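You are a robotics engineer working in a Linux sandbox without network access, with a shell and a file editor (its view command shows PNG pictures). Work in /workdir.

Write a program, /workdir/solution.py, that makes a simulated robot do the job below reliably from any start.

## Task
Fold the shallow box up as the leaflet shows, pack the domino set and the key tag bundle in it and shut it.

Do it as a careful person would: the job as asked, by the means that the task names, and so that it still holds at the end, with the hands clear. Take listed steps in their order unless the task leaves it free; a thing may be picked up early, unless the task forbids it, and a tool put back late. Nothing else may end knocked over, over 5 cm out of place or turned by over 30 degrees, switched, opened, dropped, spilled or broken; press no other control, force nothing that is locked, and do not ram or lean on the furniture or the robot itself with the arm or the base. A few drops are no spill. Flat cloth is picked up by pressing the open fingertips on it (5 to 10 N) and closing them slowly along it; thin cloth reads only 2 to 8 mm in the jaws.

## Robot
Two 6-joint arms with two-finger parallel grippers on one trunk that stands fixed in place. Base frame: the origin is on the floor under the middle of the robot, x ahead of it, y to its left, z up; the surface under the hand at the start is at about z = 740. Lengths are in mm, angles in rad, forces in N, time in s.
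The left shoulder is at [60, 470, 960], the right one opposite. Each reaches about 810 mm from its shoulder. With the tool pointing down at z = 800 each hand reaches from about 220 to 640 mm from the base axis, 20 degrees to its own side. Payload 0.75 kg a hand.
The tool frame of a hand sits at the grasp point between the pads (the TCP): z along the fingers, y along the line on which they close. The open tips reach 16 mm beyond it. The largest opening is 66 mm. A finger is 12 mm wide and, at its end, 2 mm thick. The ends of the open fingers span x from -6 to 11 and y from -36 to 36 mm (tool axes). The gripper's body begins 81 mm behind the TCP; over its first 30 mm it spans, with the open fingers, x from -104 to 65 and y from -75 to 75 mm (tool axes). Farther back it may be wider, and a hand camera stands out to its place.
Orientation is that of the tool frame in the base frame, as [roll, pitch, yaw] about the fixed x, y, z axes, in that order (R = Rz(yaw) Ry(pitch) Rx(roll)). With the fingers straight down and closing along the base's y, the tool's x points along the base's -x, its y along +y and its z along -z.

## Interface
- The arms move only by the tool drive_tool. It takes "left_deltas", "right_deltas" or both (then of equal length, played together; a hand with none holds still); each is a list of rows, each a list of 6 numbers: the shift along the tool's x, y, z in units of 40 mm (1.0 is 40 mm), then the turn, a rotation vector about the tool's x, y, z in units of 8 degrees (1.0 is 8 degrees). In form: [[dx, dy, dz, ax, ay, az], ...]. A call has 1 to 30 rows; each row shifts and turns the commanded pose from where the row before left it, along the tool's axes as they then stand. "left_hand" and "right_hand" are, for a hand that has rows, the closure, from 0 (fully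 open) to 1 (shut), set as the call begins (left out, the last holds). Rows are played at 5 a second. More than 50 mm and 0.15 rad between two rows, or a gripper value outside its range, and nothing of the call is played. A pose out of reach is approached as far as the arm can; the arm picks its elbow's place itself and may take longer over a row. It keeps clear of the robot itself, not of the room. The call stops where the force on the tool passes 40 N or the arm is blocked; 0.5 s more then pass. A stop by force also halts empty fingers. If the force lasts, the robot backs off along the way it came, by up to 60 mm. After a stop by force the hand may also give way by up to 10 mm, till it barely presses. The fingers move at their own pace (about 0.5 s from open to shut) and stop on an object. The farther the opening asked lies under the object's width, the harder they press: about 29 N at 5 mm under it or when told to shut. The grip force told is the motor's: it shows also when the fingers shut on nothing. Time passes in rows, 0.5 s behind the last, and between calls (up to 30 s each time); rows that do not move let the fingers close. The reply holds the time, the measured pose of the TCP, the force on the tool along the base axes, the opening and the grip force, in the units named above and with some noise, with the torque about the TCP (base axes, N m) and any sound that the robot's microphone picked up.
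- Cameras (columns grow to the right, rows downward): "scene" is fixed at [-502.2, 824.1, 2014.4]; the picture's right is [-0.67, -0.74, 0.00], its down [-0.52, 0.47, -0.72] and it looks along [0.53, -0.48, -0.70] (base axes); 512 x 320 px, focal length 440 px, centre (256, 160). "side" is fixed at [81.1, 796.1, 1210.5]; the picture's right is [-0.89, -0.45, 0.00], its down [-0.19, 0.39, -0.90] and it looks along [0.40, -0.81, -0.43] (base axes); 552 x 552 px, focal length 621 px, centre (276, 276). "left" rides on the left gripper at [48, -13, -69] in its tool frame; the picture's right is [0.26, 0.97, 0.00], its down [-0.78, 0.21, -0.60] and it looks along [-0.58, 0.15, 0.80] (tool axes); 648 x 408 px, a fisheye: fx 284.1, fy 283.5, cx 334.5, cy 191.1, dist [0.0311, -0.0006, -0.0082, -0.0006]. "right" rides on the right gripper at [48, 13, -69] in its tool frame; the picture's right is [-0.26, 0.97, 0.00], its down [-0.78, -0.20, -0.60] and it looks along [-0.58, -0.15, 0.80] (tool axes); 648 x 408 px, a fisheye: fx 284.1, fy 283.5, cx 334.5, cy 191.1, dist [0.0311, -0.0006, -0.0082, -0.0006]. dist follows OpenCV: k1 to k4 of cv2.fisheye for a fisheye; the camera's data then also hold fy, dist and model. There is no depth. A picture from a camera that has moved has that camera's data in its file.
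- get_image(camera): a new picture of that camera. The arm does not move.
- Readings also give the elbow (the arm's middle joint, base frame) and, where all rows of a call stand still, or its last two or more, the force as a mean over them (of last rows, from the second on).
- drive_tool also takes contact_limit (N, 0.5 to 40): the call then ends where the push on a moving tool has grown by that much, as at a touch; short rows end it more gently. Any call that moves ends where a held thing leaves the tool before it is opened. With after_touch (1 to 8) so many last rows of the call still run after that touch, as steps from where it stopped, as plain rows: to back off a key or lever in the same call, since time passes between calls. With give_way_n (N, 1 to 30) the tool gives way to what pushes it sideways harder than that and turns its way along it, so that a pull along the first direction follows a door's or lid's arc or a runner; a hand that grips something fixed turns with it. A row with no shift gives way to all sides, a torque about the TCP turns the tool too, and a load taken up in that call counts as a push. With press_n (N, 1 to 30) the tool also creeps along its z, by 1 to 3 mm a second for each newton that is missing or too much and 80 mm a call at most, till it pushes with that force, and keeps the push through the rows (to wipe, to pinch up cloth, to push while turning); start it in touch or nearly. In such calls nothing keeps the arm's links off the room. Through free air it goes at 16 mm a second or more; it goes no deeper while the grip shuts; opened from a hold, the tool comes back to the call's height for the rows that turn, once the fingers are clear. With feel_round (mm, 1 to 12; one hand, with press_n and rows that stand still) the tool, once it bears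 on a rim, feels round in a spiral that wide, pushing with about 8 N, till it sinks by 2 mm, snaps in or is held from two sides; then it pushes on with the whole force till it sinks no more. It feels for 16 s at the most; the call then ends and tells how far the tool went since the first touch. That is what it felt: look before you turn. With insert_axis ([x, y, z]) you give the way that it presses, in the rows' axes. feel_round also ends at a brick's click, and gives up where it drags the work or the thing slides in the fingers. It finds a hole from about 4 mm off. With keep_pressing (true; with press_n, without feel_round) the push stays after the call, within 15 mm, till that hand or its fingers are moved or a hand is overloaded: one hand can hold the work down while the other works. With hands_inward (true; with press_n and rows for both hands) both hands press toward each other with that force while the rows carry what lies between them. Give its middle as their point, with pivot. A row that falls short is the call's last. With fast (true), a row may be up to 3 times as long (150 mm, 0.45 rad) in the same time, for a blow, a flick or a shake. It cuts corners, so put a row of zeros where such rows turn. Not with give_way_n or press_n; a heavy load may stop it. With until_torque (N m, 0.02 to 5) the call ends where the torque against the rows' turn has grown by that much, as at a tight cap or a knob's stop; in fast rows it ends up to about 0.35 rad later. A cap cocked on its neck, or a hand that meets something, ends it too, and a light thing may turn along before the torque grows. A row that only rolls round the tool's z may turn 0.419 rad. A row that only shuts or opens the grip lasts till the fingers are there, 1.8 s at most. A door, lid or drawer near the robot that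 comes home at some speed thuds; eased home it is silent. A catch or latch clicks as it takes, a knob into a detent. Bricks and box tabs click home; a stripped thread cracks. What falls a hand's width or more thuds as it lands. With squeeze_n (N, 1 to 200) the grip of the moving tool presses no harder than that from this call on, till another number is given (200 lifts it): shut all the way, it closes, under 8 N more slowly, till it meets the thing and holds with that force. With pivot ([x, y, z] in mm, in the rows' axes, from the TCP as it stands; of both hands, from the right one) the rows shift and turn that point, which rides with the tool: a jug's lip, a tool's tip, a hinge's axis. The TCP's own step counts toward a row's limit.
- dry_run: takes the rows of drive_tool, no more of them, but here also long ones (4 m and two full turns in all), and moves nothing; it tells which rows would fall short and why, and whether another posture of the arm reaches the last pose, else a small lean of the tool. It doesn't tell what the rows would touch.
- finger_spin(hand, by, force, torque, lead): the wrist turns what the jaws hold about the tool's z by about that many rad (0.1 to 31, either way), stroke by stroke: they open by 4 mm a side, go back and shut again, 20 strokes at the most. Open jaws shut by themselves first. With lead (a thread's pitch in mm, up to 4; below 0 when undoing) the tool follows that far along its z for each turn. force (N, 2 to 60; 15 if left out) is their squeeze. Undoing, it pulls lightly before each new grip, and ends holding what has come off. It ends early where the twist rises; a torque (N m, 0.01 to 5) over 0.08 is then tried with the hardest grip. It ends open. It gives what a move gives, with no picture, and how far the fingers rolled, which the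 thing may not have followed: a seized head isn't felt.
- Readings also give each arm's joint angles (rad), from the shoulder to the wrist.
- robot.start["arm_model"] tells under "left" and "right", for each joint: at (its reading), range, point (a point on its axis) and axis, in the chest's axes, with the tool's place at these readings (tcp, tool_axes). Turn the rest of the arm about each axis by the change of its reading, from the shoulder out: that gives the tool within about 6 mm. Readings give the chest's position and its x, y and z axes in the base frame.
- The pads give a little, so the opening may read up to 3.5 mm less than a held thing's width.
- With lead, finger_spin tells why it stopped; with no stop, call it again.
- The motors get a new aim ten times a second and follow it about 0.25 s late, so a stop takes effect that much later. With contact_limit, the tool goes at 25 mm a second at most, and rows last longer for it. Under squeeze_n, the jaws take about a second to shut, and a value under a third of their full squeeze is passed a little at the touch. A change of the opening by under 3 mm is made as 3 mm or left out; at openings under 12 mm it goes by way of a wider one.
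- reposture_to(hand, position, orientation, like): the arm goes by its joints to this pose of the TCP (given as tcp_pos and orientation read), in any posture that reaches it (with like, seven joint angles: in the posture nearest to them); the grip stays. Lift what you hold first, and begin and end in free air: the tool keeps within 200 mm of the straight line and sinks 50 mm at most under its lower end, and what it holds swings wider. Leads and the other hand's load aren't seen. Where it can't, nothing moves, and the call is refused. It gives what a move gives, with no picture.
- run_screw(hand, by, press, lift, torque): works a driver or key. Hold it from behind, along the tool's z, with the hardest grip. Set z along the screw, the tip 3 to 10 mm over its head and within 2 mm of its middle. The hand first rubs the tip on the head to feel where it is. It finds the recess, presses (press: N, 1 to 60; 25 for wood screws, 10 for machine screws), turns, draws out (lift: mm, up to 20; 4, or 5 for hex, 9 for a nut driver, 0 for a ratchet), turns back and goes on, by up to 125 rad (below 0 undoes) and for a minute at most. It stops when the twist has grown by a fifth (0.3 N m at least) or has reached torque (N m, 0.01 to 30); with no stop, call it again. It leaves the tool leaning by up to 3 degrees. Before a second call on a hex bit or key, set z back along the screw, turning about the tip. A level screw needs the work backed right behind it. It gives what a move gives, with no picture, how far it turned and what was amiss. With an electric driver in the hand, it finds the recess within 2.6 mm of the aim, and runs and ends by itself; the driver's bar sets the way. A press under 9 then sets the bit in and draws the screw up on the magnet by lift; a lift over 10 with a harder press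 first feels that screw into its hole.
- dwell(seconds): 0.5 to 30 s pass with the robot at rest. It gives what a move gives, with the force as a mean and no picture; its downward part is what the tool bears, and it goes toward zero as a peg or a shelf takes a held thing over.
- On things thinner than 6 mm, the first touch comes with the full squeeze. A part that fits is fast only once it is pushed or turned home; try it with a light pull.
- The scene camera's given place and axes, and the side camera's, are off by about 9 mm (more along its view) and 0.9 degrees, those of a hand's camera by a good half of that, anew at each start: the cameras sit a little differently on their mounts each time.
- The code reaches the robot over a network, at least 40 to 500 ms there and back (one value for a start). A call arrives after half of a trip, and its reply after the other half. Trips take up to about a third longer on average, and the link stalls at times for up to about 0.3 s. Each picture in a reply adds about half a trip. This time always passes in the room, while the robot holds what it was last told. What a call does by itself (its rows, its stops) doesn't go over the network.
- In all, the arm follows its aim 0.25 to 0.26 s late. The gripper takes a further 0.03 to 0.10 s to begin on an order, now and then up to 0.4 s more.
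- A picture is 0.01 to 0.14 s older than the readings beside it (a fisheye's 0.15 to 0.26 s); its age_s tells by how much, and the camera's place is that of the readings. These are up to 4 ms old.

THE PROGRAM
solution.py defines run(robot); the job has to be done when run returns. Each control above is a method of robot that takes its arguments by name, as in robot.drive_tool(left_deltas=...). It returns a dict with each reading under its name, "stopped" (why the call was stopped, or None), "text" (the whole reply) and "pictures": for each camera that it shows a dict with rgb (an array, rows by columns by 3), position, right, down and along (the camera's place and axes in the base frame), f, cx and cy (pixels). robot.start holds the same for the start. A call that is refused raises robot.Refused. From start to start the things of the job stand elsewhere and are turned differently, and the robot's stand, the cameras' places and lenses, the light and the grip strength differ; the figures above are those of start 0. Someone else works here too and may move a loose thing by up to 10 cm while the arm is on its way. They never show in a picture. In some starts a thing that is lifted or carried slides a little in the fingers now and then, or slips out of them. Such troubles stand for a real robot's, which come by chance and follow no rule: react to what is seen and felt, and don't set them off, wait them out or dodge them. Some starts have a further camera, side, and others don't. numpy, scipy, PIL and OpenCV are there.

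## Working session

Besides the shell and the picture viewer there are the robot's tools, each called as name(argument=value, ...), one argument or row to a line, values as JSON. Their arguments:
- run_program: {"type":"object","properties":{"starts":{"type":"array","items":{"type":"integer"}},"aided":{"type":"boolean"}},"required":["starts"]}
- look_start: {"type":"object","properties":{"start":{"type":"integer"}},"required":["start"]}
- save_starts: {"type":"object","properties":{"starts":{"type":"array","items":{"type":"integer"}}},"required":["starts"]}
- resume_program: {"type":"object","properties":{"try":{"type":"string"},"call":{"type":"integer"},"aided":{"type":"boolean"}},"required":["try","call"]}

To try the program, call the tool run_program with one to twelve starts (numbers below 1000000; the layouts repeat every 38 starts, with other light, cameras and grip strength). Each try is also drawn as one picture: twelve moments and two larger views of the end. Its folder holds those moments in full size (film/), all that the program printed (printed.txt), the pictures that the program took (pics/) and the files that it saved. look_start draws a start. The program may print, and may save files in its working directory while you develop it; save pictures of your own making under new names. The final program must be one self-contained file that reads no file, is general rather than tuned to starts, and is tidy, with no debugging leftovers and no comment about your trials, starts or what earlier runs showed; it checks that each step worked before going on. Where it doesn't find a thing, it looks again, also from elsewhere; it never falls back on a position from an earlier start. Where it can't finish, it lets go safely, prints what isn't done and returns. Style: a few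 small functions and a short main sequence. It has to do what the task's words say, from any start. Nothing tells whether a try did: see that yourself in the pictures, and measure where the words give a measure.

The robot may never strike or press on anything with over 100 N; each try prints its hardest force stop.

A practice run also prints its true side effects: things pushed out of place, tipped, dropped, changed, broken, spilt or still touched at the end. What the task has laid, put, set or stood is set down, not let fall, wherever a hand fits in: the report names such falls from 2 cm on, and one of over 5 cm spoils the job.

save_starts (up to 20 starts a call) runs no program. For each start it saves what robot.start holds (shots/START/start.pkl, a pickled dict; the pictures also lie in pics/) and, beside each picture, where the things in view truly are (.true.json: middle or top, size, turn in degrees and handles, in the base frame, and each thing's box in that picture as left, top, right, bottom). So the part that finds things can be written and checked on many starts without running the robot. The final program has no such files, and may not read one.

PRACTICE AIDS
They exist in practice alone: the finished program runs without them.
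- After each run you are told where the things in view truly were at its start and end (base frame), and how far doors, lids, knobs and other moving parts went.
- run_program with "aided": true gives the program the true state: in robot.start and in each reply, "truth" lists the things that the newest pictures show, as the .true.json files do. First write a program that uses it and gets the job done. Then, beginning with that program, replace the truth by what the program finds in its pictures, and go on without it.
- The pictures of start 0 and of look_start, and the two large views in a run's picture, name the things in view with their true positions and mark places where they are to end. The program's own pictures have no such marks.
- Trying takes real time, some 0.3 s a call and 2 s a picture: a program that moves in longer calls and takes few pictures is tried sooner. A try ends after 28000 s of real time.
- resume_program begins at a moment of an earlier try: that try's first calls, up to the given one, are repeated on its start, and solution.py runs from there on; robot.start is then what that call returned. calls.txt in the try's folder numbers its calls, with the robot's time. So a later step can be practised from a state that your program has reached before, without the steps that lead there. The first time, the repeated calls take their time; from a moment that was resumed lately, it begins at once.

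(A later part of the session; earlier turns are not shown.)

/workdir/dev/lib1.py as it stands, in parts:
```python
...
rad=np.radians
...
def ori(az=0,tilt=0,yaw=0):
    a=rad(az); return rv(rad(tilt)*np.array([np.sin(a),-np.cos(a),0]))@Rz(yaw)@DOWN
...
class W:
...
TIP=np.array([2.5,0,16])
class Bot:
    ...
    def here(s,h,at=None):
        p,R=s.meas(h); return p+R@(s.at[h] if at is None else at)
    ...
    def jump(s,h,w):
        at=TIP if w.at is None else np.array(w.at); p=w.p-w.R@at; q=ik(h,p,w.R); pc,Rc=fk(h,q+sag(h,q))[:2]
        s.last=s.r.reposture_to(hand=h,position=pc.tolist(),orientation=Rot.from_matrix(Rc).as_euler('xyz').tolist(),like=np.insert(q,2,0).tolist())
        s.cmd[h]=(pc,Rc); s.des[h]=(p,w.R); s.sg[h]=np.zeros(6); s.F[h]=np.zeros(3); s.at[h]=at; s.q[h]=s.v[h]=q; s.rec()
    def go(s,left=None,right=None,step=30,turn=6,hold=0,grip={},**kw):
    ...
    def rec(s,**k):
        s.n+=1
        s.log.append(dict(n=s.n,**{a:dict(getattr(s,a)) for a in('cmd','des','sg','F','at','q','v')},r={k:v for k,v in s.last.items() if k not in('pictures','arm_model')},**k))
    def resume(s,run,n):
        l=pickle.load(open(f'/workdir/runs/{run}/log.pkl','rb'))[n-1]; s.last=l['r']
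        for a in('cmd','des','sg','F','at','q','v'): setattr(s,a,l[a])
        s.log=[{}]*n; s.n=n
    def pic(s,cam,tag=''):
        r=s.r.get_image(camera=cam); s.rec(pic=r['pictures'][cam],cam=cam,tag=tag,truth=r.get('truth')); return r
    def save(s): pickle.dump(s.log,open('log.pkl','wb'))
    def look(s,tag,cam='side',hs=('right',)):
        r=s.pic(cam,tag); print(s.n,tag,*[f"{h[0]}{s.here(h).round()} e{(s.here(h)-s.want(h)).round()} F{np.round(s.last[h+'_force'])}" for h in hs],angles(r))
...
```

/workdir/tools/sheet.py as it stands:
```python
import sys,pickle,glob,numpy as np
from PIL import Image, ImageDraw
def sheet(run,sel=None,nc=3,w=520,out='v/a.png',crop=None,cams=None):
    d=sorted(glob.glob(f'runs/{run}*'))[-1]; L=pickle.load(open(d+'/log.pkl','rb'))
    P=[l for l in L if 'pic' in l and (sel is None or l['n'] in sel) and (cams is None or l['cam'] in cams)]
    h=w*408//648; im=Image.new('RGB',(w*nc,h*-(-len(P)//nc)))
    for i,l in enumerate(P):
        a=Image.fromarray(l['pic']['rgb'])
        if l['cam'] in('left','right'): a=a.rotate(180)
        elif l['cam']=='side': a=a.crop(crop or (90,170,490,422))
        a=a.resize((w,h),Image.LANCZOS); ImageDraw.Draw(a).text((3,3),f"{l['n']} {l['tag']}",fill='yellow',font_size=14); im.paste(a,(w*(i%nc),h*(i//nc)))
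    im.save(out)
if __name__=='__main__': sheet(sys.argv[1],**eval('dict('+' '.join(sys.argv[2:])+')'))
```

run_program(
  starts=[0],
  aided=true,
)

```text
start 0: the program ran to its end; ended at 106 s after 77 calls; force stops 0; side effects: flat box is still touched; picture: runs/019_start0/film.png
truly, at the start (base frame, mm): shallow box middle [425.0, 19.0, 741.0], turned -1.0 degrees; domino set middle [440.0, -317.0, 753.0], turned -164.0 degrees; shallow box inside top [425.0, 21.0, 743.0], turned -1.0 degrees; key tag bundle middle [505.0, 373.0, 752.0], turned 163.0 degrees; shallow box left front ear middle [321.0, -86.0, 741.0], turned to -0.0 degrees (shut 90.0, open 0.0); shallow box front wall middle [423.0, -87.0, 741.0], turned to -0.0 degrees (shut 90.0, open 0.0); shallow box wall top middle [422.0, -116.0, 741.0], turned to -0.0 degrees (shut 90.0, open 0.0); shallow box inner wall middle [421.0, -144.0, 741.0], turned to 0.0 degrees (shut 90.0, open 0.0); shallow box left side middle [323.0, 22.0, 741.0], turned to -0.0 degrees (shut 90.0, open 0.0); shallow box right front ear middle [524.0, -90.0, 741.0], turned to -0.0 degrees (shut 90.0, open 0.0); shallow box left back ear middle [326.0, 128.0, 741.0], turned to 0.0 degrees (shut 90.0, open 0.0); shallow box right side middle [527.0, 17.0, 741.0], turned to -0.0 degrees (shut 90.0, open 0.0); shallow box back wall middle [427.0, 126.0, 741.0], turned to -0.0 degrees (shut 90.0, open 0.0); shallow box left lid wing middle [339.0, 233.0, 741.0], turned to 0.0 degrees (shut 90.0, open 0.0); shallow box lid middle [430.0, 228.0, 741.0], turned to 0.0 degrees (shut 90.0, open 0.0); shallow box right back ear middle [529.0, 123.0, 741.0], turned to 0.0 degrees (shut 90.0, open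 0.0)
truly, at the end (base frame, mm): shallow box middle [462.0, 15.0, 741.0], turned 1.0 degrees; domino set middle [440.0, -317.0, 753.0], turned -164.0 degrees; shallow box inside top [462.0, 17.0, 743.0], turned 1.0 degrees; key tag bundle middle [505.0, 373.0, 752.0], turned 163.0 degrees; shallow box right side middle [563.0, 17.0, 742.0], turned to 0.0 degrees (shut 90.0, open 0.0); shallow box left side middle [360.0, 13.0, 742.0], turned to 0.9 degrees (shut 90.0, open 0.0); shallow box front wall middle [464.0, -92.0, 742.0], turned to 0.0 degrees (shut 90.0, open 0.0); shallow box right front ear middle [565.0, -91.0, 742.0], turned to 0.0 degrees (shut 90.0, open 0.0); shallow box left front ear middle [362.0, -94.0, 742.0], turned to 0.0 degrees (shut 90.0, open 0.0); shallow box wall top middle [464.0, -120.0, 742.0], turned to -0.0 degrees (shut 90.0, open 0.0); shallow box back wall middle [460.0, 122.0, 741.0], turned to 0.0 degrees (shut 90.0, open 0.0); shallow box inner wall middle [465.0, -148.0, 742.0], turned to -0.0 degrees (shut 90.0, open 0.0); shallow box right back ear middle [561.0, 123.0, 742.0], turned to 0.0 degrees (shut 90.0, open 0.0); shallow box left back ear middle [358.0, 119.0, 742.0], turned to 0.0 degrees (shut 90.0, open 0.0); shallow box lid middle [458.0, 223.0, 742.0], turned to -0.0 degrees (shut 90.0, open 0.0); shallow box right lid wing middle [549.0, 228.0, 742.0], turned to 0.0 degrees (shut 90.0, open 0.0)
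truly, parts that move: shallow box left front ear turns from 90 (shut) to 0 (open) degrees: -0 at the start, -0 to -0 on the way, 0 at the end; shallow box front wall turns from 90 (shut) to 0 (open) degrees: -0 at the start, -0 to -0 on the way, 0 at the end; shallow box wall top turns from 90 (shut) to 0 (open) degrees: -0 at the start, -0 to -0 on the way, -0 at the end; shallow box inner wall turns from 90 (shut) to 0 (open) degrees: 0 at the start, 0 to 0 on the way, -0 at the end; shallow box left side turns from 90 (shut) to 0 (open) degrees: -0 at the start, -0 to 9.1 on the way, 0.9 at the end; shallow box right front ear turns from 90 (shut) to 0 (open) degrees: -0 at the start, -0 to -0 on the way, 0 at the end; shallow box left back ear turns from 90 (shut) to 0 (open) degrees: 0 at the start, 0 to 0 on the way, 0 at the end; shallow box right side turns from 90 (shut) to 0 (open) degrees: -0 at the start, -0 to -0 on the way, 0 at the end
TRY 8 5 3 0.0 [385.0, 13.0, 741.0]
12 in r[335 -21 740] e[1 -1 -0] F[-4 4 2]  box[462  14 741] 1 0
14 up r[335 -21 741] e[-0 -0 -1] F[-3 3 -4] LS2 box[462  14 741] 1 0
16 up r[336 -24 745] e[1 -3 -3] F[-3 2 -5] LS1 box[462  14 741] 1 0
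TRY 25 5 3 0.8 [385.0, 14.0, 741.0]
22 in r[336 -22 740] e[0 0 -0] F[-2 2 -1] LS1 box[461  14 741] 1 0
24 up r[337 -22 743] e[0 0 -0] F[-4 3 -4] LS4 box[461  14 741] 1 0
26 up r[337 -22 747] e[1 0 -1] F[-4 2 -4] LS9 box[461  15 741] 1 0
TRY 45 5 3 0.4 [385.0, 14.0, 741.0]
32 in r[329 -20 741] e[0 -0 0] F[-2 6 3]  box[461  15 741] 1 0
34 up r[342 -27 747] e[13 -7 3] F[1 2 -2]  box[461  15 741] 1 0
36 up r[344 -25 755] e[15 -5 5] F[1 2 -2]  box[461  15 741] 1 0
TRY 45 12 3 0.2 [385.0, 14.0, 741.0]
42 in r[332 -20 741] e[-0 0 -0] F[-4 3 12]  box[461  15 741] 1 0
44 up r[346 -25 749] e[14 -5 5] F[0 1 -2]  box[462  15 741] 1 0
46 up r[346 -24 753] e[14 -4 4] F[0 2 -2]  box[462  15 741] 1 0
TRY 8 5 6 -0.0 [385.0, 14.0, 741.0]
52 in r[336 -23 740] e[1 -1 -1] F[-8 4 -2]  box[462  15 741] 1 0
54 up r[336 -23 742] e[0 -0 -1] F[-7 4 -4] LS3 box[462  15 741] 1 0
56 up r[337 -23 747] e[1 -1 -0] F[-7 4 -4] LS9 box[462  15 741] 1 0
TRY 25 10 1.5 -0.0 [385.0, 13.0, 741.0]
62 in r[336 -21 740] e[-0 -0 -0] F[-1 4 11]  box[462  15 741] 1 0
64 up r[344 -25 744] e[8 -4 1] F[0 -0 -2] LS1 box[462  15 741] 1 0
66 up r[345 -24 751] e[9 -4 3] F[1 1 -2] LS1 box[462  15 741] 1 0
TRY 45 10 1.5 0.9 [385.0, 13.0, 741.0]
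72 in r[330 -21 741] e[-0 -0 -0] F[1 6 10] LS1 box[462  15 741] 1 0
74 up r[338 -23 748] e[8 -2 4] F[1 2 -2] LS1 box[462  15 741] 1 0
76 up r[339 -23 753] e[8 -2 4] F[1 3 -1] LS1 box[462  15 741] 1 0
```

```bash
cd /workdir
cat > dev/e12.py <<'EOF'
def run(robot):
    b=Bot(robot)
    def T(n): return [t for t in b.log[-1]['truth'] if t['name']=='shallow box '+n][0]
    try:
        RL=ori(-70,42,-70); RR=ori(0,35,90); LOW=[2.5,35,16]; y=-20
        b.jump('left',W([450,y,800],RL)); b.jump('right',W([300,y-60,840],RR,LOW))
        b.go(left=W([450,20,760]),grip={'left':1},hold=1)
        b.go(left=W([450,20,748],F=[0,0,-8]),step=6,hold=1)
        b.go(left=W([490,20,748],F=[2,0,-8]),step=6,hold=1)
        b.go(left=[W([490,20,770]),W([505,y,770]),W([505,y,748])],step=6); b.go(left=W(b.here('left'),F=[0,0,-25]),step=6,hold=1)
        b.pic('side'); c=T('left side')['pivot']; e=c[0]-50
        b.go(right=[W([e-7,y,760],ori(0,15,90)),W([e-7,y,748]),W([e-7,y,737])],step=6,hold=1)
        z=b.here('right')[2]
        b.go(right=[W([e-7,y,z]),W([e+3,y,z],F=[0,0,-2])],step=2,hold=1); p=b.here('right'); F=6
        b.go(right=[W(p,F=[0,0,-3]),W(p,F=[F/2,0,-3]),W(p,F=[F,0,-3])],hold=1); b.look('in','right'); p=b.here('right'); c=p+[50,0,0]
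        E=lambda t:np.array([-np.cos(rad(t)),0,np.sin(rad(t))])
        arc=lambda t,r=50,F=0,M=0:W(c+r*E(t),F=-F*E(t)+M*E(t+90))
        for a in (10,20,30,45):
            b.go(right=[arc(t,50,F,min(3,t*.2)) for t in range(a-(15 if a==45 else 10),a+1,5)],step=2,hold=1); b.look(f'arc {a}','side')
        for a in (60,75,90,110,130,150):
            b.go(right=[arc(t,38,0,2) for t in range(55,a+1,5)],step=6,hold=2); b.look(f'at {a}','side')
            b.go(right=[arc(t,38,0,0) for t in range(a,9,-5)],step=10,hold=2); b.look('back','side')
        b.last=robot.dwell(seconds=25); b.rec(); b.look('later','side',())
    finally: b.save()
EOF
cat dev/kin.py dev/lib1.py dev/e12.py > solution.py
```

```text
(no output)
```

run_program(
  starts=[0],
  aided=true,
)

```text
start 0: the program ran to its end; ended at 116 s after 47 calls; force stops 0; side effects: flat box is still touched; picture: runs/020_start0/film.png
truly, at the start (base frame, mm): shallow box middle [425.0, 19.0, 741.0], turned -1.0 degrees; domino set middle [440.0, -317.0, 753.0], turned -164.0 degrees; shallow box inside top [425.0, 21.0, 743.0], turned -1.0 degrees; key tag bundle middle [505.0, 373.0, 752.0], turned 163.0 degrees; shallow box left front ear middle [321.0, -86.0, 741.0], turned to -0.0 degrees (shut 90.0, open 0.0); shallow box front wall middle [423.0, -87.0, 741.0], turned to -0.0 degrees (shut 90.0, open 0.0); shallow box wall top middle [422.0, -116.0, 741.0], turned to -0.0 degrees (shut 90.0, open 0.0); shallow box inner wall middle [421.0, -144.0, 741.0], turned to 0.0 degrees (shut 90.0, open 0.0); shallow box left side middle [323.0, 22.0, 741.0], turned to -0.0 degrees (shut 90.0, open 0.0); shallow box right front ear middle [524.0, -90.0, 741.0], turned to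 -0.0 degrees (shut 90.0, open 0.0); shallow box left back ear middle [326.0, 128.0, 741.0], turned to 0.0 degrees (shut 90.0, open 0.0); shallow box right side middle [527.0, 17.0, 741.0], turned to -0.0 degrees (shut 90.0, open 0.0); shallow box back wall middle [427.0, 126.0, 741.0], turned to -0.0 degrees (shut 90.0, open 0.0); shallow box left lid wing middle [339.0, 233.0, 741.0], turned to 0.0 degrees (shut 90.0, open 0.0); shallow box lid middle [430.0, 228.0, 741.0], turned to 0.0 degrees (shut 90.0, open 0.0); shallow box right back ear middle [529.0, 123.0, 741.0], turned to 0.0 degrees (shut 90.0, open 0.0)
truly, at the end (base frame, mm): shallow box middle [474.0, 27.0, 741.0], turned 2.0 degrees; domino set middle [440.0, -317.0, 753.0], turned -164.0 degrees; shallow box inside top [474.0, 28.0, 743.0], turned 2.0 degrees; key tag bundle middle [506.0, 379.0, 752.0], turned 167.0 degrees; shallow box left side middle [373.0, 23.0, 742.0], turned to 0.0 degrees (shut 90.0, open 0.0); shallow box right side middle [576.0, 31.0, 742.0], turned to 0.0 degrees (shut 90.0, open 0.0); shallow box left front ear middle [377.0, -85.0, 742.0], turned to -0.0 degrees (shut 90.0, open 0.0); shallow box front wall middle [479.0, -80.0, 742.0], turned to 0.0 degrees (shut 90.0, open 0.0); shallow box right front ear middle [580.0, -77.0, 742.0], turned to 0.0 degrees (shut 90.0, open 0.0); shallow box wall top middle [480.0, -109.0, 742.0], turned to -0.0 degrees (shut 90.0, open 0.0); shallow box back wall middle [470.0, 133.0, 741.0], turned to 0.0 degrees (shut 90.0, open 0.0); shallow box inner wall middle [481.0, -136.0, 742.0], turned to -0.0 degrees (shut 90.0, open 0.0); shallow box left back ear middle [369.0, 129.0, 742.0], turned to 0.0 degrees (shut 90.0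, open 0.0); shallow box right back ear middle [572.0, 137.0, 742.0], turned to 0.0 degrees (shut 90.0, open 0.0); shallow box lid middle [466.0, 235.0, 742.0], turned to -0.0 degrees (shut 90.0, open 0.0); shallow box right lid wing middle [557.0, 241.0, 742.0], turned to 0.0 degrees (shut 90.0, open 0.0)
truly, parts that move: shallow box left front ear turns from 90 (shut) to 0 (open) degrees: -0 at the start, -0 to -0 on the way, -0 at the end; shallow box front wall turns from 90 (shut) to 0 (open) degrees: -0 at the start, -0 to -0 on the way, 0 at the end; shallow box wall top turns from 90 (shut) to 0 (open) degrees: -0 at the start, -0 to -0 on the way, -0 at the end; shallow box inner wall turns from 90 (shut) to 0 (open) degrees: 0 at the start, 0 to 0 on the way, -0 at the end; shallow box left side turns from 90 (shut) to 0 (open) degrees: -0 at the start, -0 to 8.4 on the way, 0 at the end; shallow box right front ear turns from 90 (shut) to 0 (open) degrees: -0 at the start, -0 to -0 on the way, 0 at the end; shallow box left back ear turns from 90 (shut) to 0 (open) degrees: 0 at the start, 0 to 0 on the way, 0 at the end; shallow box right side turns from 90 (shut) to 0 (open) degrees: -0 at the start, -0 to -0 on the way, 0 at the end
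12 in r[337 -21 740] e[1 -0 0] F[-8 3 -1]  box[463  15 741] 1 0
14 arc 10 r[338 -21 747] e[-0 0 -2] F[-8 2 -4] LS8 box[463  15 741] 1 0
16 arc 20 r[344 -26 755] e[4 -5 -2] F[-8 0 -4]  box[463  16 741] 1 0
18 arc 30 r[345 -29 757] e[1 -8 -8] F[-9 0 -5]  box[463  16 741] 1 0
20 arc 45 r[385 -45 774] e[33 -24 -1] F[0 0 -1]  box[464  17 741] 1 0
22 at 60 r[378 -25 777] e[10 -4 5] F[-1 -3 0]  box[464  17 741] 1 0
24 back r[358 -23 752] e[8 -2 5] F[0 -2 4]  box[464  17 741] 1 0
26 at 75 r[387 -26 781] e[9 -5 4] F[-3 -4 -0]  box[464  17 741] 1 0
28 back r[358 -23 753] e[8 -2 6] F[1 -3 4]  box[464  17 741] 1 0
30 at 90 r[391 -23 782] e[3 -2 4] F[-8 -7 3]  box[464  17 741] 1 0
32 back r[357 -23 753] e[7 -2 6] F[-1 -4 5]  box[464  17 741] 1 0
34 at 110 r[397 -16 782] e[-4 5 7] F[-14 -12 6]  box[466  19 741] 1 0
36 back r[356 -21 753] e[6 -0 6] F[-0 -3 5]  box[466  19 741] 1 0
38 at 130 r[404 -11 778] e[-8 10 9] F[-16 -12 9]  box[471  24 741] 2 0
40 back r[351 -20 750] e[1 1 3] F[0 -0 0]  box[471  24 741] 2 0
42 at 150 r[408 -10 762] e[-12 11 3] F[-11 -6 4]  box[474  27 741] 2 0
45 back r[351 -21 749] e[1 1 2] F[0 -1 1]  box[474  27 741] 2 0
47 later  box[474  27 741] 2 0
```

```bash
cd /workdir && python tools/sheet.py 020 'w=500,nc=3,sel=[12,14,16,18,20,34],crop=(60,100,500,400)'
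```

```text
(no output)
```

View /workdir/v/a.png

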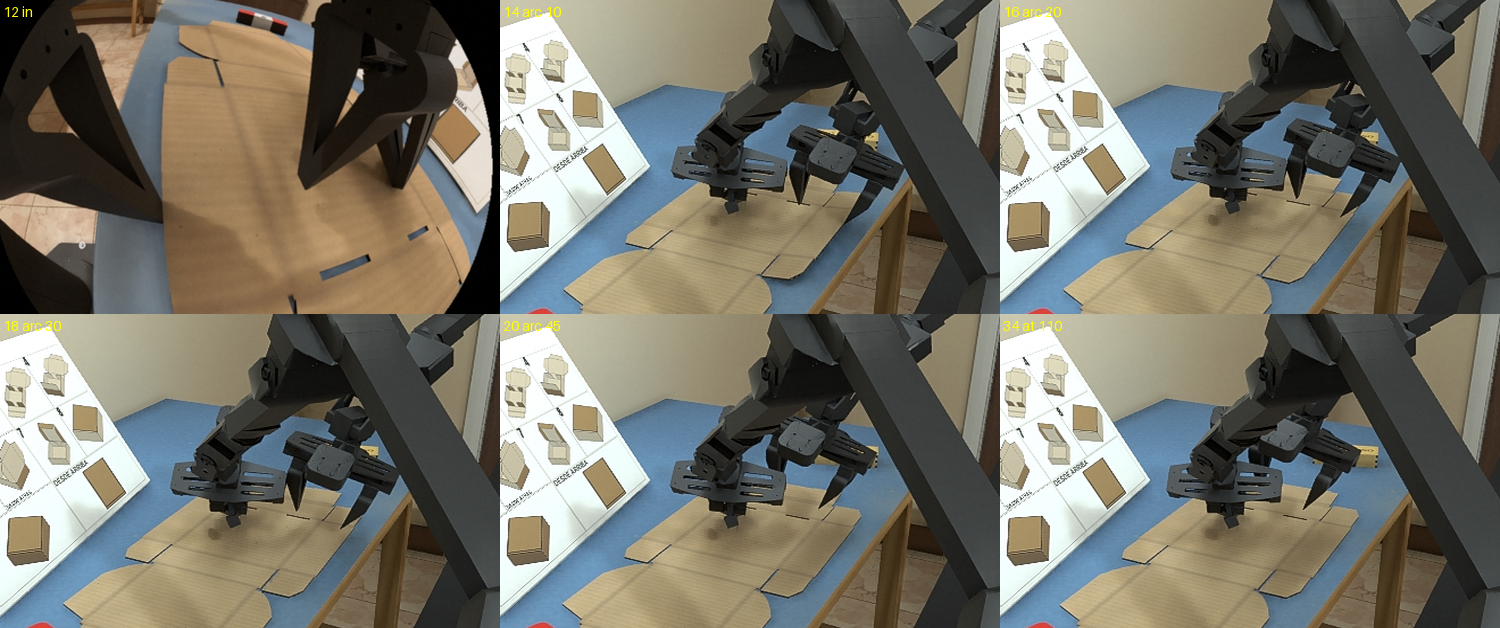

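```bash
cd /workdir && python tools/sheet.py 020 'w=700,nc=2,sel=[16,18],crop=(240,200,460,380)'; python - <<'EOF'
import pickle
L=pickle.load(open('/workdir/runs/020_start0/log.pkl','rb'))
for n in (14,16,18,20):
    l=L[n-1]; print(n,[(t['name'][12:],t.get('now')) for t in l['truth'] if 'side' in t['name']], l['r']['left_force'],l['r']['left_tcp_pos'],l['r']['right_ft_torque'])
EOF
```

```text
14 [('inside', None), ('left side', 8.4), ('right side', 0.0)] [2.9, -4.0, 23.3] [503.1, -10.9, 762.2] [0.13, 0.11, -0.14]
16 [('inside', None), ('left side', 0.0), ('right side', 0.0)] [4.5, -4.9, 23.0] [503.8, -10.5, 762.5] [0.13, -0.4, 0.2]
18 [('inside', None), ('left side', 0.0), ('right side', 0.0)] [5.8, -4.4, 23.5] [504.1, -10.3, 762.5] [0.0, -0.3, 0.22]
20 [('inside', None), ('right side', 0.0), ('left side', 0.0)] [-0.5, 1.2, 27.1] [504.3, -9.6, 762.4] [-0.01, 0.01, -0.03]
```

View /workdir/v/a.png

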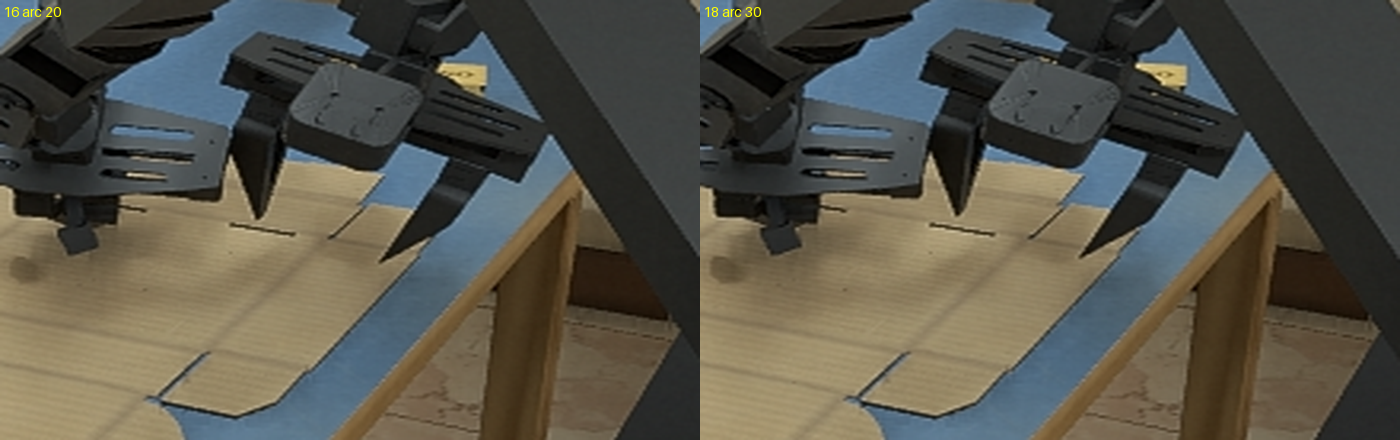

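```bash
cd /workdir && python - <<'EOF'
s=open('dev/e12.py').read()
s=s.replace("RL=ori(-70,42,-70); RR=ori(0,35,90); LOW=[2.5,35,16]","RL=ori(-90,40,0); RR=ori(0,35,90); LOW=[2.5,14,16]")
s=s.replace("b.go(left=W([450,20,760]),grip={'left':1},hold=1)","b.go(left=W([450,20,760]),right=W([320,y,800]),grip={'left':1,'right':.6},hold=1)")
s=s.replace("W([505,y,770]),W([505,y,748])","W([515,y+10,770]),W([515,y+10,748])")
s=s.replace("b.jump('right',W([300,y-60,840],RR,LOW))","b.jump('right',W([320,y-60,840],RR,LOW))")
open('dev/e12.py','w').write(s)
EOF
cat dev/kin.py dev/lib1.py dev/e12.py > solution.py
```

```text
(no output)
```

run_program(
  starts=[0],
  aided=true,
)

```text
start 0: the program ran to its end; ended at 114 s after 47 calls; force stops 0; side effects: flat box is still touched; picture: runs/021_start0/film.png
truly, at the start (base frame, mm): shallow box middle [425.0, 19.0, 741.0], turned -1.0 degrees; domino set middle [440.0, -317.0, 753.0], turned -164.0 degrees; shallow box inside top [425.0, 21.0, 743.0], turned -1.0 degrees; key tag bundle middle [505.0, 373.0, 752.0], turned 163.0 degrees; shallow box left front ear middle [321.0, -86.0, 741.0], turned to -0.0 degrees (shut 90.0, open 0.0); shallow box front wall middle [423.0, -87.0, 741.0], turned to -0.0 degrees (shut 90.0, open 0.0); shallow box wall top middle [422.0, -116.0, 741.0], turned to -0.0 degrees (shut 90.0, open 0.0); shallow box inner wall middle [421.0, -144.0, 741.0], turned to 0.0 degrees (shut 90.0, open 0.0); shallow box left side middle [323.0, 22.0, 741.0], turned to -0.0 degrees (shut 90.0, open 0.0); shallow box right front ear middle [524.0, -90.0, 741.0], turned to -0.0 degrees (shut 90.0, open 0.0); shallow box left back ear middle [326.0, 128.0, 741.0],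 turned to 0.0 degrees (shut 90.0, open 0.0); shallow box right side middle [527.0, 17.0, 741.0], turned to -0.0 degrees (shut 90.0, open 0.0); shallow box back wall middle [427.0, 126.0, 741.0], turned to -0.0 degrees (shut 90.0, open 0.0); shallow box left lid wing middle [339.0, 233.0, 741.0], turned to 0.0 degrees (shut 90.0, open 0.0); shallow box lid middle [430.0, 228.0, 741.0], turned to 0.0 degrees (shut 90.0, open 0.0); shallow box right back ear middle [529.0, 123.0, 741.0], turned to 0.0 degrees (shut 90.0, open 0.0)
truly, at the end (base frame, mm): shallow box middle [463.0, 17.0, 741.0], turned 2.0 degrees; domino set middle [440.0, -317.0, 753.0], turned -164.0 degrees; shallow box inside top [463.0, 19.0, 743.0], turned 2.0 degrees; key tag bundle middle [505.0, 373.0, 752.0], turned 163.0 degrees; shallow box left side middle [361.0, 15.0, 742.0], turned to 0.1 degrees (shut 90.0, open 0.0); shallow box right side middle [564.0, 20.0, 742.0], turned to 0.0 degrees (shut 90.0, open 0.0); shallow box left front ear middle [364.0, -93.0, 742.0], turned to -0.0 degrees (shut 90.0, open 0.0); shallow box right front ear middle [567.0, -87.0, 742.0], turned to 0.0 degrees (shut 90.0, open 0.0); shallow box front wall middle [466.0, -89.0, 742.0], turned to 0.0 degrees (shut 90.0, open 0.0); shallow box right back ear middle [561.0, 126.0, 742.0], turned to 0.0 degrees (shut 90.0, open 0.0); shallow box wall top middle [466.0, -118.0, 742.0], turned to -0.0 degrees (shut 90.0, open 0.0); shallow box back wall middle [460.0, 124.0, 741.0], turned to 0.0 degrees (shut 90.0, open 0.0); shallow box left back ear middle [358.0, 121.0, 742.0], turned to 0.0 degrees (shut 90.0, open 0.0); shallow box inner wall middle [467.0, -146.0, 742.0], turned to -0.0 degrees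 (shut 90.0, open 0.0); shallow box lid middle [457.0, 226.0, 742.0], turned to -0.0 degrees (shut 90.0, open 0.0); shallow box right lid wing middle [548.0, 231.0, 742.0], turned to 0.0 degrees (shut 90.0, open 0.0)
truly, parts that move: shallow box left front ear turns from 90 (shut) to 0 (open) degrees: -0 at the start, -0 to -0 on the way, -0 at the end; shallow box front wall turns from 90 (shut) to 0 (open) degrees: -0 at the start, -0 to -0 on the way, 0 at the end; shallow box wall top turns from 90 (shut) to 0 (open) degrees: -0 at the start, -0 to -0 on the way, -0 at the end; shallow box inner wall turns from 90 (shut) to 0 (open) degrees: 0 at the start, 0 to 0 on the way, -0 at the end; shallow box left side turns from 90 (shut) to 0 (open) degrees: -0 at the start, -0 to 9.2 on the way, 0.1 at the end; shallow box right front ear turns from 90 (shut) to 0 (open) degrees: -0 at the start, -0 to -0 on the way, 0 at the end; shallow box left back ear turns from 90 (shut) to 0 (open) degrees: 0 at the start, 0 to 0.1 on the way, 0 at the end; shallow box right side turns from 90 (shut) to 0 (open) degrees: -0 at the start, -0 to -0 on the way, 0 at the end
12 in r[339 -22 740] e[3 -1 0] F[-9 2 -2]  box[462  17 741] 1 0
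14 arc 10 r[340 -21 748] e[0 0 -1] F[-9 2 -4] LS9 box[463  17 741] 1 0
16 arc 20 r[379 -42 763] e[37 -21 6] F[1 1 -2]  box[463  17 741] 1 0
18 arc 30 r[379 -41 768] e[33 -20 2] F[1 1 -1]  box[463  17 741] 1 0
20 arc 45 r[385 -42 776] e[31 -20 1] F[-0 0 -2]  box[463  17 741] 1 0
22 at 60 r[379 -26 778] e[9 -4 4] F[-1 -3 0]  box[463  17 741] 1 0
24 back r[353 -22 750] e[2 -0 3] F[0 -0 0]  box[463  17 741] 1 0
26 at 75 r[390 -26 781] e[10 -5 4] F[-2 -2 -1]  box[463  17 741] 2 0
28 back r[353 -22 750] e[2 -0 3] F[-0 1 2]  box[463  17 741] 2 0
30 at 90 r[400 -28 782] e[10 -6 4] F[-2 -4 0]  box[463  17 741] 2 0
32 back r[352 -21 750] e[1 0 3] F[1 1 1]  box[463  17 741] 2 0
34 at 110 r[412 -27 780] e[10 -6 4] F[-3 -3 -0]  box[463  17 741] 2 0
36 back r[353 -20 750] e[1 1 3] F[1 1 2]  box[463  17 741] 2 0
38 at 130 r[420 -26 773] e[7 -5 3] F[-3 -3 0]  box[463  17 741] 2 0
40 back r[352 -21 751] e[1 1 4] F[-0 -1 1]  box[463  17 741] 2 0
42 at 150 r[427 -24 763] e[5 -3 4] F[-3 -3 1]  box[463  17 741] 2 0
45 back r[353 -20 751] e[1 2 4] F[0 0 1]  box[463  17 741] 2 0
47 later  box[463  17 741] 2 0
```

```bash
cd /workdir && cat > dev/e12.py <<'EOF'
def run(robot):
    b=Bot(robot)
    def T(n): return [t for t in b.log[-1]['truth'] if t['name']=='shallow box '+n][0]
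    try:
        RL=ori(-90,40,0); RR=ori(0,35,90); LOW=[2.5,14,16]; y=-20
        b.jump('left',W([450,y,800],RL)); b.jump('right',W([320,y-60,840],RR,LOW))
        b.go(left=W([450,20,760]),right=W([320,y,800]),grip={'left':1,'right':.6},hold=1)
        b.go(left=W([450,20,748],F=[0,0,-8]),step=6,hold=1)
        b.go(left=W([490,20,748],F=[2,0,-8]),step=6,hold=1)
        b.go(left=[W([490,20,770]),W([515,y+5,770]),W([515,y+5,748])],step=6); pl=b.here('left'); b.go(left=W(pl,F=[0,0,-25]),step=6,hold=1)
        b.pic('side'); c=T('left side')['pivot']; e=c[0]-50
        b.go(right=[W([e-7,y,760],ori(0,12,90)),W([e-7,y,748]),W([e-7,y,737])],step=6,hold=1)
        z=b.here('right')[2]
        b.go(right=[W([e-7,y,z]),W([e+3,y,z],F=[0,0,-2])],step=2,hold=1); p=b.here('right'); F=14
        b.go(right=[W(p,F=[F*k/4,0,-4]) for k in range(5)],left=[W(pl,F=[-F*k/6,0,-25]) for k in range(5)],hold=1); b.look('in','right'); p=b.here('right'); c=p+[50,0,0]
        E=lambda t:np.array([-np.cos(rad(t)),0,np.sin(rad(t))])
        arc=lambda t,r=50,F=0,M=0:W(c+r*E(t),F=-F*E(t)+M*E(t+90))
        t0=0
        for a in (10,15,20,30,45):
            b.go(right=[arc(t,50,F,min(3,t*.2)) for t in range(t0,a+1,5)],step=2,hold=1); b.look(f'arc {a}','side'); t0=a
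            if T('left side')['now']<3: return
        b.go(right=[arc(45,50,F/2,3),arc(50,49,3,3)],left=W(pl,F=[-3,0,-25]),step=2,hold=1); b.look(f'relax','side')
        b.go(right=[arc(45,55),arc(20,58),arc(8,58)],left=W(pl,F=[0,0,-25]),step=4,hold=1); b.look(f'back','side')
        b.go(right=[arc(8,40,0,0)],step=4,hold=1)
        for a in (60,75,90,110,130,150):
            b.go(right=[arc(t,40,0,2) for t in range(10,a+1,5)],step=6,hold=2); b.look(f'at {a}','side')
            b.go(right=[arc(t,40,0,0) for t in range(a,9,-5)],step=10,hold=2); b.look('back','side')
        b.last=robot.dwell(seconds=25); b.rec(); b.look('later','side',())
    finally: b.save()
EOF
cat dev/kin.py dev/lib1.py dev/e12.py > solution.py
```

```text
(no output)
```

run_program(
  starts=[0],
  aided=true,
)

```text
start 0: the program ran to its end; ended at 24 s after 14 calls; force stops 0; side effects: none; picture: runs/022_start0/film.png
truly, at the start (base frame, mm): shallow box middle [425.0, 19.0, 741.0], turned -1.0 degrees; domino set middle [440.0, -317.0, 753.0], turned -164.0 degrees; shallow box inside top [425.0, 21.0, 743.0], turned -1.0 degrees; key tag bundle middle [505.0, 373.0, 752.0], turned 163.0 degrees; shallow box left front ear middle [321.0, -86.0, 741.0], turned to -0.0 degrees (shut 90.0, open 0.0); shallow box front wall middle [423.0, -87.0, 741.0], turned to -0.0 degrees (shut 90.0, open 0.0); shallow box wall top middle [422.0, -116.0, 741.0], turned to -0.0 degrees (shut 90.0, open 0.0); shallow box inner wall middle [421.0, -144.0, 741.0], turned to 0.0 degrees (shut 90.0, open 0.0); shallow box left side middle [323.0, 22.0, 741.0], turned to -0.0 degrees (shut 90.0, open 0.0); shallow box right front ear middle [524.0, -90.0, 741.0], turned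 to -0.0 degrees (shut 90.0, open 0.0); shallow box left back ear middle [326.0, 128.0, 741.0], turned to 0.0 degrees (shut 90.0, open 0.0); shallow box right side middle [527.0, 17.0, 741.0], turned to -0.0 degrees (shut 90.0, open 0.0); shallow box back wall middle [427.0, 126.0, 741.0], turned to -0.0 degrees (shut 90.0, open 0.0); shallow box left lid wing middle [339.0, 233.0, 741.0], turned to 0.0 degrees (shut 90.0, open 0.0); shallow box lid middle [430.0, 228.0, 741.0], turned to 0.0 degrees (shut 90.0, open 0.0); shallow box right back ear middle [529.0, 123.0, 741.0], turned to 0.0 degrees (shut 90.0, open 0.0)
truly, at the end (base frame, mm): shallow box middle [490.0, 14.0, 742.0], turned 7.0 degrees; domino set middle [440.0, -317.0, 753.0], turned -164.0 degrees; shallow box inside top [490.0, 16.0, 743.0], turned 7.0 degrees; key tag bundle middle [505.0, 373.0, 752.0], turned 163.0 degrees; shallow box left front ear middle [403.0, -106.0, 742.0], turned to -0.0 degrees (shut 90.0, open 0.0); shallow box left side middle [389.0, 1.0, 742.0], turned to 0.8 degrees (shut 90.0, open 0.0); shallow box right side middle [591.0, 27.0, 742.0], turned to 0.0 degrees (shut 90.0, open 0.0); shallow box front wall middle [504.0, -92.0, 742.0], turned to 0.0 degrees (shut 90.0, open 0.0); shallow box wall top middle [508.0, -120.0, 742.0], turned to -0.0 degrees (shut 90.0, open 0.0); shallow box right front ear middle [605.0, -79.0, 742.0], turned to 0.0 degrees (shut 90.0, open 0.0); shallow box back wall middle [476.0, 120.0, 741.0], turned to -0.0 degrees (shut 90.0, open 0.0); shallow box inner wall middle [511.0, -148.0, 742.0], turned to 0.0 degrees (shut 90.0, open 0.0); shallow box right back ear middle [577.0, 132.0, 742.0], turned to 0.0 degrees (shut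 90.0, open 0.0); shallow box left back ear middle [376.0, 106.0, 742.0], turned to 0.1 degrees (shut 90.0, open 0.0); shallow box lid middle [463.0, 220.0, 741.0], turned to 0.0 degrees (shut 90.0, open 0.0); shallow box right lid wing middle [553.0, 236.0, 742.0], turned to 0.0 degrees (shut 90.0, open 0.0)
truly, parts that move: shallow box left front ear turns from 90 (shut) to 0 (open) degrees: -0 at the start, -0 to -0 on the way, -0 at the end; shallow box front wall turns from 90 (shut) to 0 (open) degrees: -0 at the start, -0 to -0 on the way, 0 at the end; shallow box wall top turns from 90 (shut) to 0 (open) degrees: -0 at the start, -0 to -0 on the way, -0 at the end; shallow box inner wall turns from 90 (shut) to 0 (open) degrees: 0 at the start, 0 to 0 on the way, 0 at the end; shallow box left side turns from 90 (shut) to 0 (open) degrees: -0 at the start, -0 to 0.8 on the way, 0.8 at the end; shallow box right front ear turns from 90 (shut) to 0 (open) degrees: -0 at the start, -0 to -0 on the way, 0 at the end; shallow box left back ear turns from 90 (shut) to 0 (open) degrees: 0 at the start, 0 to 0.1 on the way, 0.1 at the end; shallow box right side turns from 90 (shut) to 0 (open) degrees: -0 at the start, -0 to -0 on the way, 0 at the end
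STOP 10 stopped in row 6 (right hand): the arm was blocked (hand on something outside); the comman
12 in r[341 -23 741] e[0 0 0] F[-1 0 -0]  box[465  16 741] 2 0
14 arc 10 r[415 -61 766] e[73 -38 17] F[0 -0 -1] LS1 box[490  14 742] 7 0
```

```bash
cd /workdir
cat > dev/e12.py <<'EOF'
def run(robot):
    b=Bot(robot)
    def T(n): return [t for t in b.log[-1]['truth'] if t['name']=='shallow box '+n][0]
    try:
        RL=ori(-90,40,0); RR=ori(0,35,90); LOW=[2.5,14,16]; y=-20
        b.jump('left',W([450,y,800],RL)); b.jump('right',W([320,y-60,840],RR,LOW))
        b.go(left=W([450,20,760]),right=W([320,y,800]),grip={'left':1,'right':.6},hold=1)
        b.go(left=W([450,20,748],F=[0,0,-8]),step=6,hold=1)
        b.go(left=W([490,20,748],F=[2,0,-8]),step=6,hold=1)
        b.go(left=[W([490,20,770]),W([515,y+5,770]),W([515,y+5,748])],step=6); pl=b.here('left'); b.go(left=W(pl,F=[0,0,-25]),step=6,hold=1)
        for tilt,F in ((12,7),(25,7),(12,4)):
            b.pic('side'); c=T('left side')['pivot']; e=c[0]-50; print('TRY',tilt,F,T('left side')['now'])
            b.go(right=[W([e-7,y,760],ori(0,tilt,90)),W([e-7,y,748]),W([e-7,y,737])],step=6,hold=1)
            z=b.here('right')[2]
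            b.go(right=[W([e-7,y,z]),W([e+3,y,z],F=[0,0,-2])],step=2,hold=1); p=b.here('right')
            b.go(right=[W(p,F=[F*k/4,0,-6]) for k in range(5)],left=[W(pl,F=[-F*k/6,0,-25]) for k in range(5)],hold=1); p=b.here('right'); c=p+[50,0,0]
            E=lambda t:np.array([-np.cos(rad(t)),0,np.sin(rad(t))])
            arc=lambda t,r=50,F=0,M=0:W(c+r*E(t),F=-F*E(t)+M*E(t+90))
            b.go(right=[W(p,F=[F,0,-3]),W(p,F=[F,0,0])])
            for a in range(2,41,2):
                b.go(right=arc(a,50,F,min(3,a*.2)),step=1); b.pic('right'); d=b.here('right')-p; n=T('left side')['now']
                print(f"{a}:{n}/{np.degrees(np.arcsin(d[2]/50)):.1f} y{d[1]:.1f}",np.round(b.last['right_force']).astype(int),end='; ')
                if a>4 and n<2: break
            print(); b.go(right=[W(b.here('right')),W([e-12,y,775])],left=W(pl,F=[0,0,-25]),step=10)
    finally: b.save()
EOF
cat dev/kin.py dev/lib1.py dev/e12.py > solution.py
```

```text
(no output)
```

run_program(
  starts=[0],
  aided=true,
)

```text
start 0: the program ran to its end; ended at 122 s after 145 calls; force stops 0; side effects: flat box is still touched; picture: runs/023_start0/film.png
truly, at the start (base frame, mm): shallow box middle [425.0, 19.0, 741.0], turned -1.0 degrees; domino set middle [440.0, -317.0, 753.0], turned -164.0 degrees; shallow box inside top [425.0, 21.0, 743.0], turned -1.0 degrees; key tag bundle middle [505.0, 373.0, 752.0], turned 163.0 degrees; shallow box left front ear middle [321.0, -86.0, 741.0], turned to -0.0 degrees (shut 90.0, open 0.0); shallow box front wall middle [423.0, -87.0, 741.0], turned to -0.0 degrees (shut 90.0, open 0.0); shallow box wall top middle [422.0, -116.0, 741.0], turned to -0.0 degrees (shut 90.0, open 0.0); shallow box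 inner wall middle [421.0, -144.0, 741.0], turned to 0.0 degrees (shut 90.0, open 0.0); shallow box left side middle [323.0, 22.0, 741.0], turned to -0.0 degrees (shut 90.0, open 0.0); shallow box right front ear middle [524.0, -90.0, 741.0], turned to -0.0 degrees (shut 90.0, open 0.0); shallow box left back ear middle [326.0, 128.0, 741.0], turned to 0.0 degrees (shut 90.0, open 0.0); shallow box right side middle [527.0, 17.0, 741.0], turned to -0.0 degrees (shut 90.0, open 0.0); shallow box back wall middle [427.0, 126.0, 741.0], turned to -0.0 degrees (shut 90.0, open 0.0); shallow box left lid wing middle [339.0, 233.0, 741.0], turned to 0.0 degrees (shut 90.0, open 0.0); shallow box lid middle [430.0, 228.0, 741.0], turned to 0.0 degrees (shut 90.0, open 0.0); shallow box right back ear middle [529.0, 123.0, 741.0], turned to 0.0 degrees (shut 90.0, open 0.0)
truly, at the end (base frame, mm): shallow box middle [462.0, 14.0, 741.0], turned 3.0 degrees; domino set middle [440.0, -317.0, 753.0], turned -164.0 degrees; shallow box inside top [462.0, 16.0, 743.0], turned 3.0 degrees; key tag bundle middle [505.0, 373.0, 752.0], turned 163.0 degrees; shallow box left side middle [364.0, 9.0, 753.0], turned to 27.6 degrees (shut 90.0, open 0.0); shallow box right side middle [564.0, 20.0, 742.0], turned to 0.0 degrees (shut 90.0, open 0.0); shallow box front wall middle [468.0, -92.0, 742.0], turned to 0.1 degrees (shut 90.0, open 0.0); shallow box right front ear middle [570.0, -87.0, 742.0], turned to 0.0 degrees (shut 90.0, open 0.0); shallow box left front ear middle [370.0, -99.0, 753.0], turned to 0.0 degrees (shut 90.0, open 0.0); shallow box wall top middle [470.0, -120.0, 742.0], turned to -0.0 degrees (shut 90.0, open 0.0); shallow box left back ear middle [358.0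, 115.0, 753.0], turned to 0.0 degrees (shut 90.0, open 0.0); shallow box right back ear middle [557.0, 126.0, 742.0], turned to 0.0 degrees (shut 90.0, open 0.0); shallow box back wall middle [456.0, 121.0, 741.0], turned to 0.0 degrees (shut 90.0, open 0.0); shallow box inner wall middle [472.0, -148.0, 742.0], turned to -0.0 degrees (shut 90.0, open 0.0); shallow box lid middle [450.0, 222.0, 742.0], turned to -0.0 degrees (shut 90.0, open 0.0); shallow box right lid wing middle [541.0, 231.0, 742.0], turned to 0.0 degrees (shut 90.0, open 0.0)
truly, parts that move: shallow box left front ear turns from 90 (shut) to 0 (open) degrees: -0 at the start, -0 to -0 on the way, 0 at the end; shallow box front wall turns from 90 (shut) to 0 (open) degrees: -0 at the start, -0 to 0.1 on the way, 0.1 at the end; shallow box wall top turns from 90 (shut) to 0 (open) degrees: -0 at the start, -0 to -0 on the way, -0 at the end; shallow box inner wall turns from 90 (shut) to 0 (open) degrees: 0 at the start, 0 to 0 on the way, -0 at the end; shallow box left side turns from 90 (shut) to 0 (open) degrees: -0 at the start, -0 to 63.1 on the way, 27.6 at the end; shallow box right front ear turns from 90 (shut) to 0 (open) degrees: -0 at the start, -0 to -0 on the way, 0 at the end; shallow box left back ear turns from 90 (shut) to 0 (open) degrees: 0 at the start, 0 to 0 on the way, 0 at the end; shallow box right side turns from 90 (shut) to 0 (open) degrees: -0 at the start, -0 to -0 on the way, 0 at the end
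TRY 12 7 0.0
2:1.3/1.4 y-0.0 [-11   1  -2]; 4:1.8/1.8 y0.3 [-11   3  -3]; 6:3.9/3.9 y0.1 [-11   3  -2]; 8:5.9/5.9 y0.2 [-10   2  -4]; 10:8.0/7.9 y0.1 [-11   3  -4]; 12:9.0/8.7 y0.1 [-11   3  -5]; 14:10.9/11.0 y-0.2 [-12   2  -4]; 16:12.9/12.7 y-0.0 [-10   3  -4]; 18:15.2/15.0 y-0.3 [-10   3  -4]; 20:16.0/15.8 y-0.1 [-10   3  -4]; 22:19.9/19.6 y-0.2 [-10   4  -4]; 24:21.7/21.5 y-0.3 [-9  2 -3]; 26:22.7/22.6 y-0.3 [-9  2 -3]; 28:26.6/26.1 y-0.5 [-10   2  -2]; 30:29.0/28.8 y-0.2 [-10   1  -2]; 32:8.8/34.3 y-24.9 [ 1  0 -2]; 34:8.8/36.0 y-24.9 [ 0  1 -1]; 36:8.8/37.6 y-24.8 [ 0  0 -1]; 38:8.8/41.2 y-24.2 [ 0  0 -2]; 40:8.8/43.0 y-23.9 [ 0  0 -2]; 
TRY 25 7 8.8
2:12.8/2.4 y1.1 [-10   0  -1]; 4:17.3/6.5 y1.1 [-11   2  -1]; 6:18.2/7.6 y1.0 [-9  2 -1]; 8:21.0/10.4 y1.0 [-9  2 -1]; 10:23.0/12.3 y0.9 [-9  2 -1]; 12:25.8/14.9 y1.0 [-8  2 -3]; 14:28.1/16.8 y0.8 [-9  2 -3]; 16:31.6/20.0 y0.9 [-8  3 -2]; 18:32.3/20.6 y0.8 [-7  2 -2]; 20:38.1/25.3 y0.6 [-7  3 -1]; 22:46.7/26.2 y-5.5 [-5  4 -2]; 24:48.4/26.9 y-6.5 [-5  2 -3]; 26:50.7/28.1 y-7.9 [-5  2 -4]; 28:52.0/28.6 y-8.5 [-4  3 -4]; 30:53.5/29.8 y-8.6 [-4  4 -4]; 32:55.7/31.1 y-11.0 [-4  3 -4]; 34:58.0/32.6 y-11.2 [-4  1 -3]; 36:59.0/33.1 y-11.6 [-3  3 -5]; 38:61.7/34.5 y-11.8 [-2  3 -5]; 40:63.1/35.8 y-12.6 [-2  4 -6]; 
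TRY 12 4 33.5
2:15.6/6.0 y0.0 [-4  2  0]; 4:16.2/6.4 y0.1 [-5  1  1]; 6:19.0/9.2 y0.1 [-5  2  0]; 8:23.1/11.7 y-0.1 [-4  1 -1]; 10:27.7/16.3 y-0.7 [-4  0  0]; 12:29.3/17.8 y-0.6 [-5  1  0]; 14:35.6/19.8 y-3.2 [-4  2 -1]; 16:37.9/21.9 y-3.4 [-3  2 -1]; 18:40.0/23.7 y-3.4 [-4  2 -1]; 20:41.6/25.0 y-3.8 [-2  2 -3]; 22:42.4/25.7 y-3.8 [-3  2 -2]; 24:44.5/26.9 y-4.9 [-3  3 -2]; 26:45.6/27.5 y-5.4 [-2  2 -3]; 28:47.2/29.4 y-5.4 [-1  2 -3]; 30:49.3/30.4 y-5.8 [-2  3 -3]; 32:50.4/31.8 y-7.4 [-2  2 -4]; 34:52.1/32.5 y-7.9 [-3  1 -4]; 36:53.2/33.8 y-8.1 [-2  3 -4]; 38:55.4/36.1 y-8.6 [-3  3 -4]; 40:57.5/38.0 y-9.0 [-2  1 -5];
```

```bash
cd /workdir
cat > dev/e13.py <<'EOF'
def run(robot):
    b=Bot(robot); b.resume('023_start0',145)
    def T(n): return [t for t in b.log[-1]['truth'] if t['name']=='shallow box '+n][0]
    try:
        y=-15; E=lambda t:np.array([-np.cos(rad(t)),0,np.sin(rad(t))]); c=np.array([388,y,741.5])
        arc=lambda t,r=50,F=0,M=0:W(c+r*E(t),F=-F*E(t)+M*E(t+90))
        b.go(right=W([315,y,775],ori(0,30,90),TIP),grip={'right':1},hold=3); b.go(right=[W([322,y,748]),arc(10,42)],step=6)
        a0=10
        for a in (70,90,110,125,140,160):
            b.go(right=[arc(t,40,0,2) for t in range(a0,a+1,5)],step=6,hold=2); b.look(f'at {a}','side')
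            a0=a-70
            b.go(right=[arc(t,40,0,0) for t in range(a,a0-1,-5) if t>=10],step=10,hold=2); b.look('back','side'); a0=max(a0,10)
        b.last=robot.dwell(seconds=25); b.rec(); b.look('later','side',())
        b.last=robot.dwell(seconds=30); b.rec(); b.look('later','side',())
    finally: b.save()
EOF
cat dev/kin.py dev/lib1.py dev/e13.py > solution.py; tail -3 runs/023_start0/calls.txt
```

```text
143 119.3 s drive_tool
144 119.4 s get_image
145 121.5 s drive_tool
```

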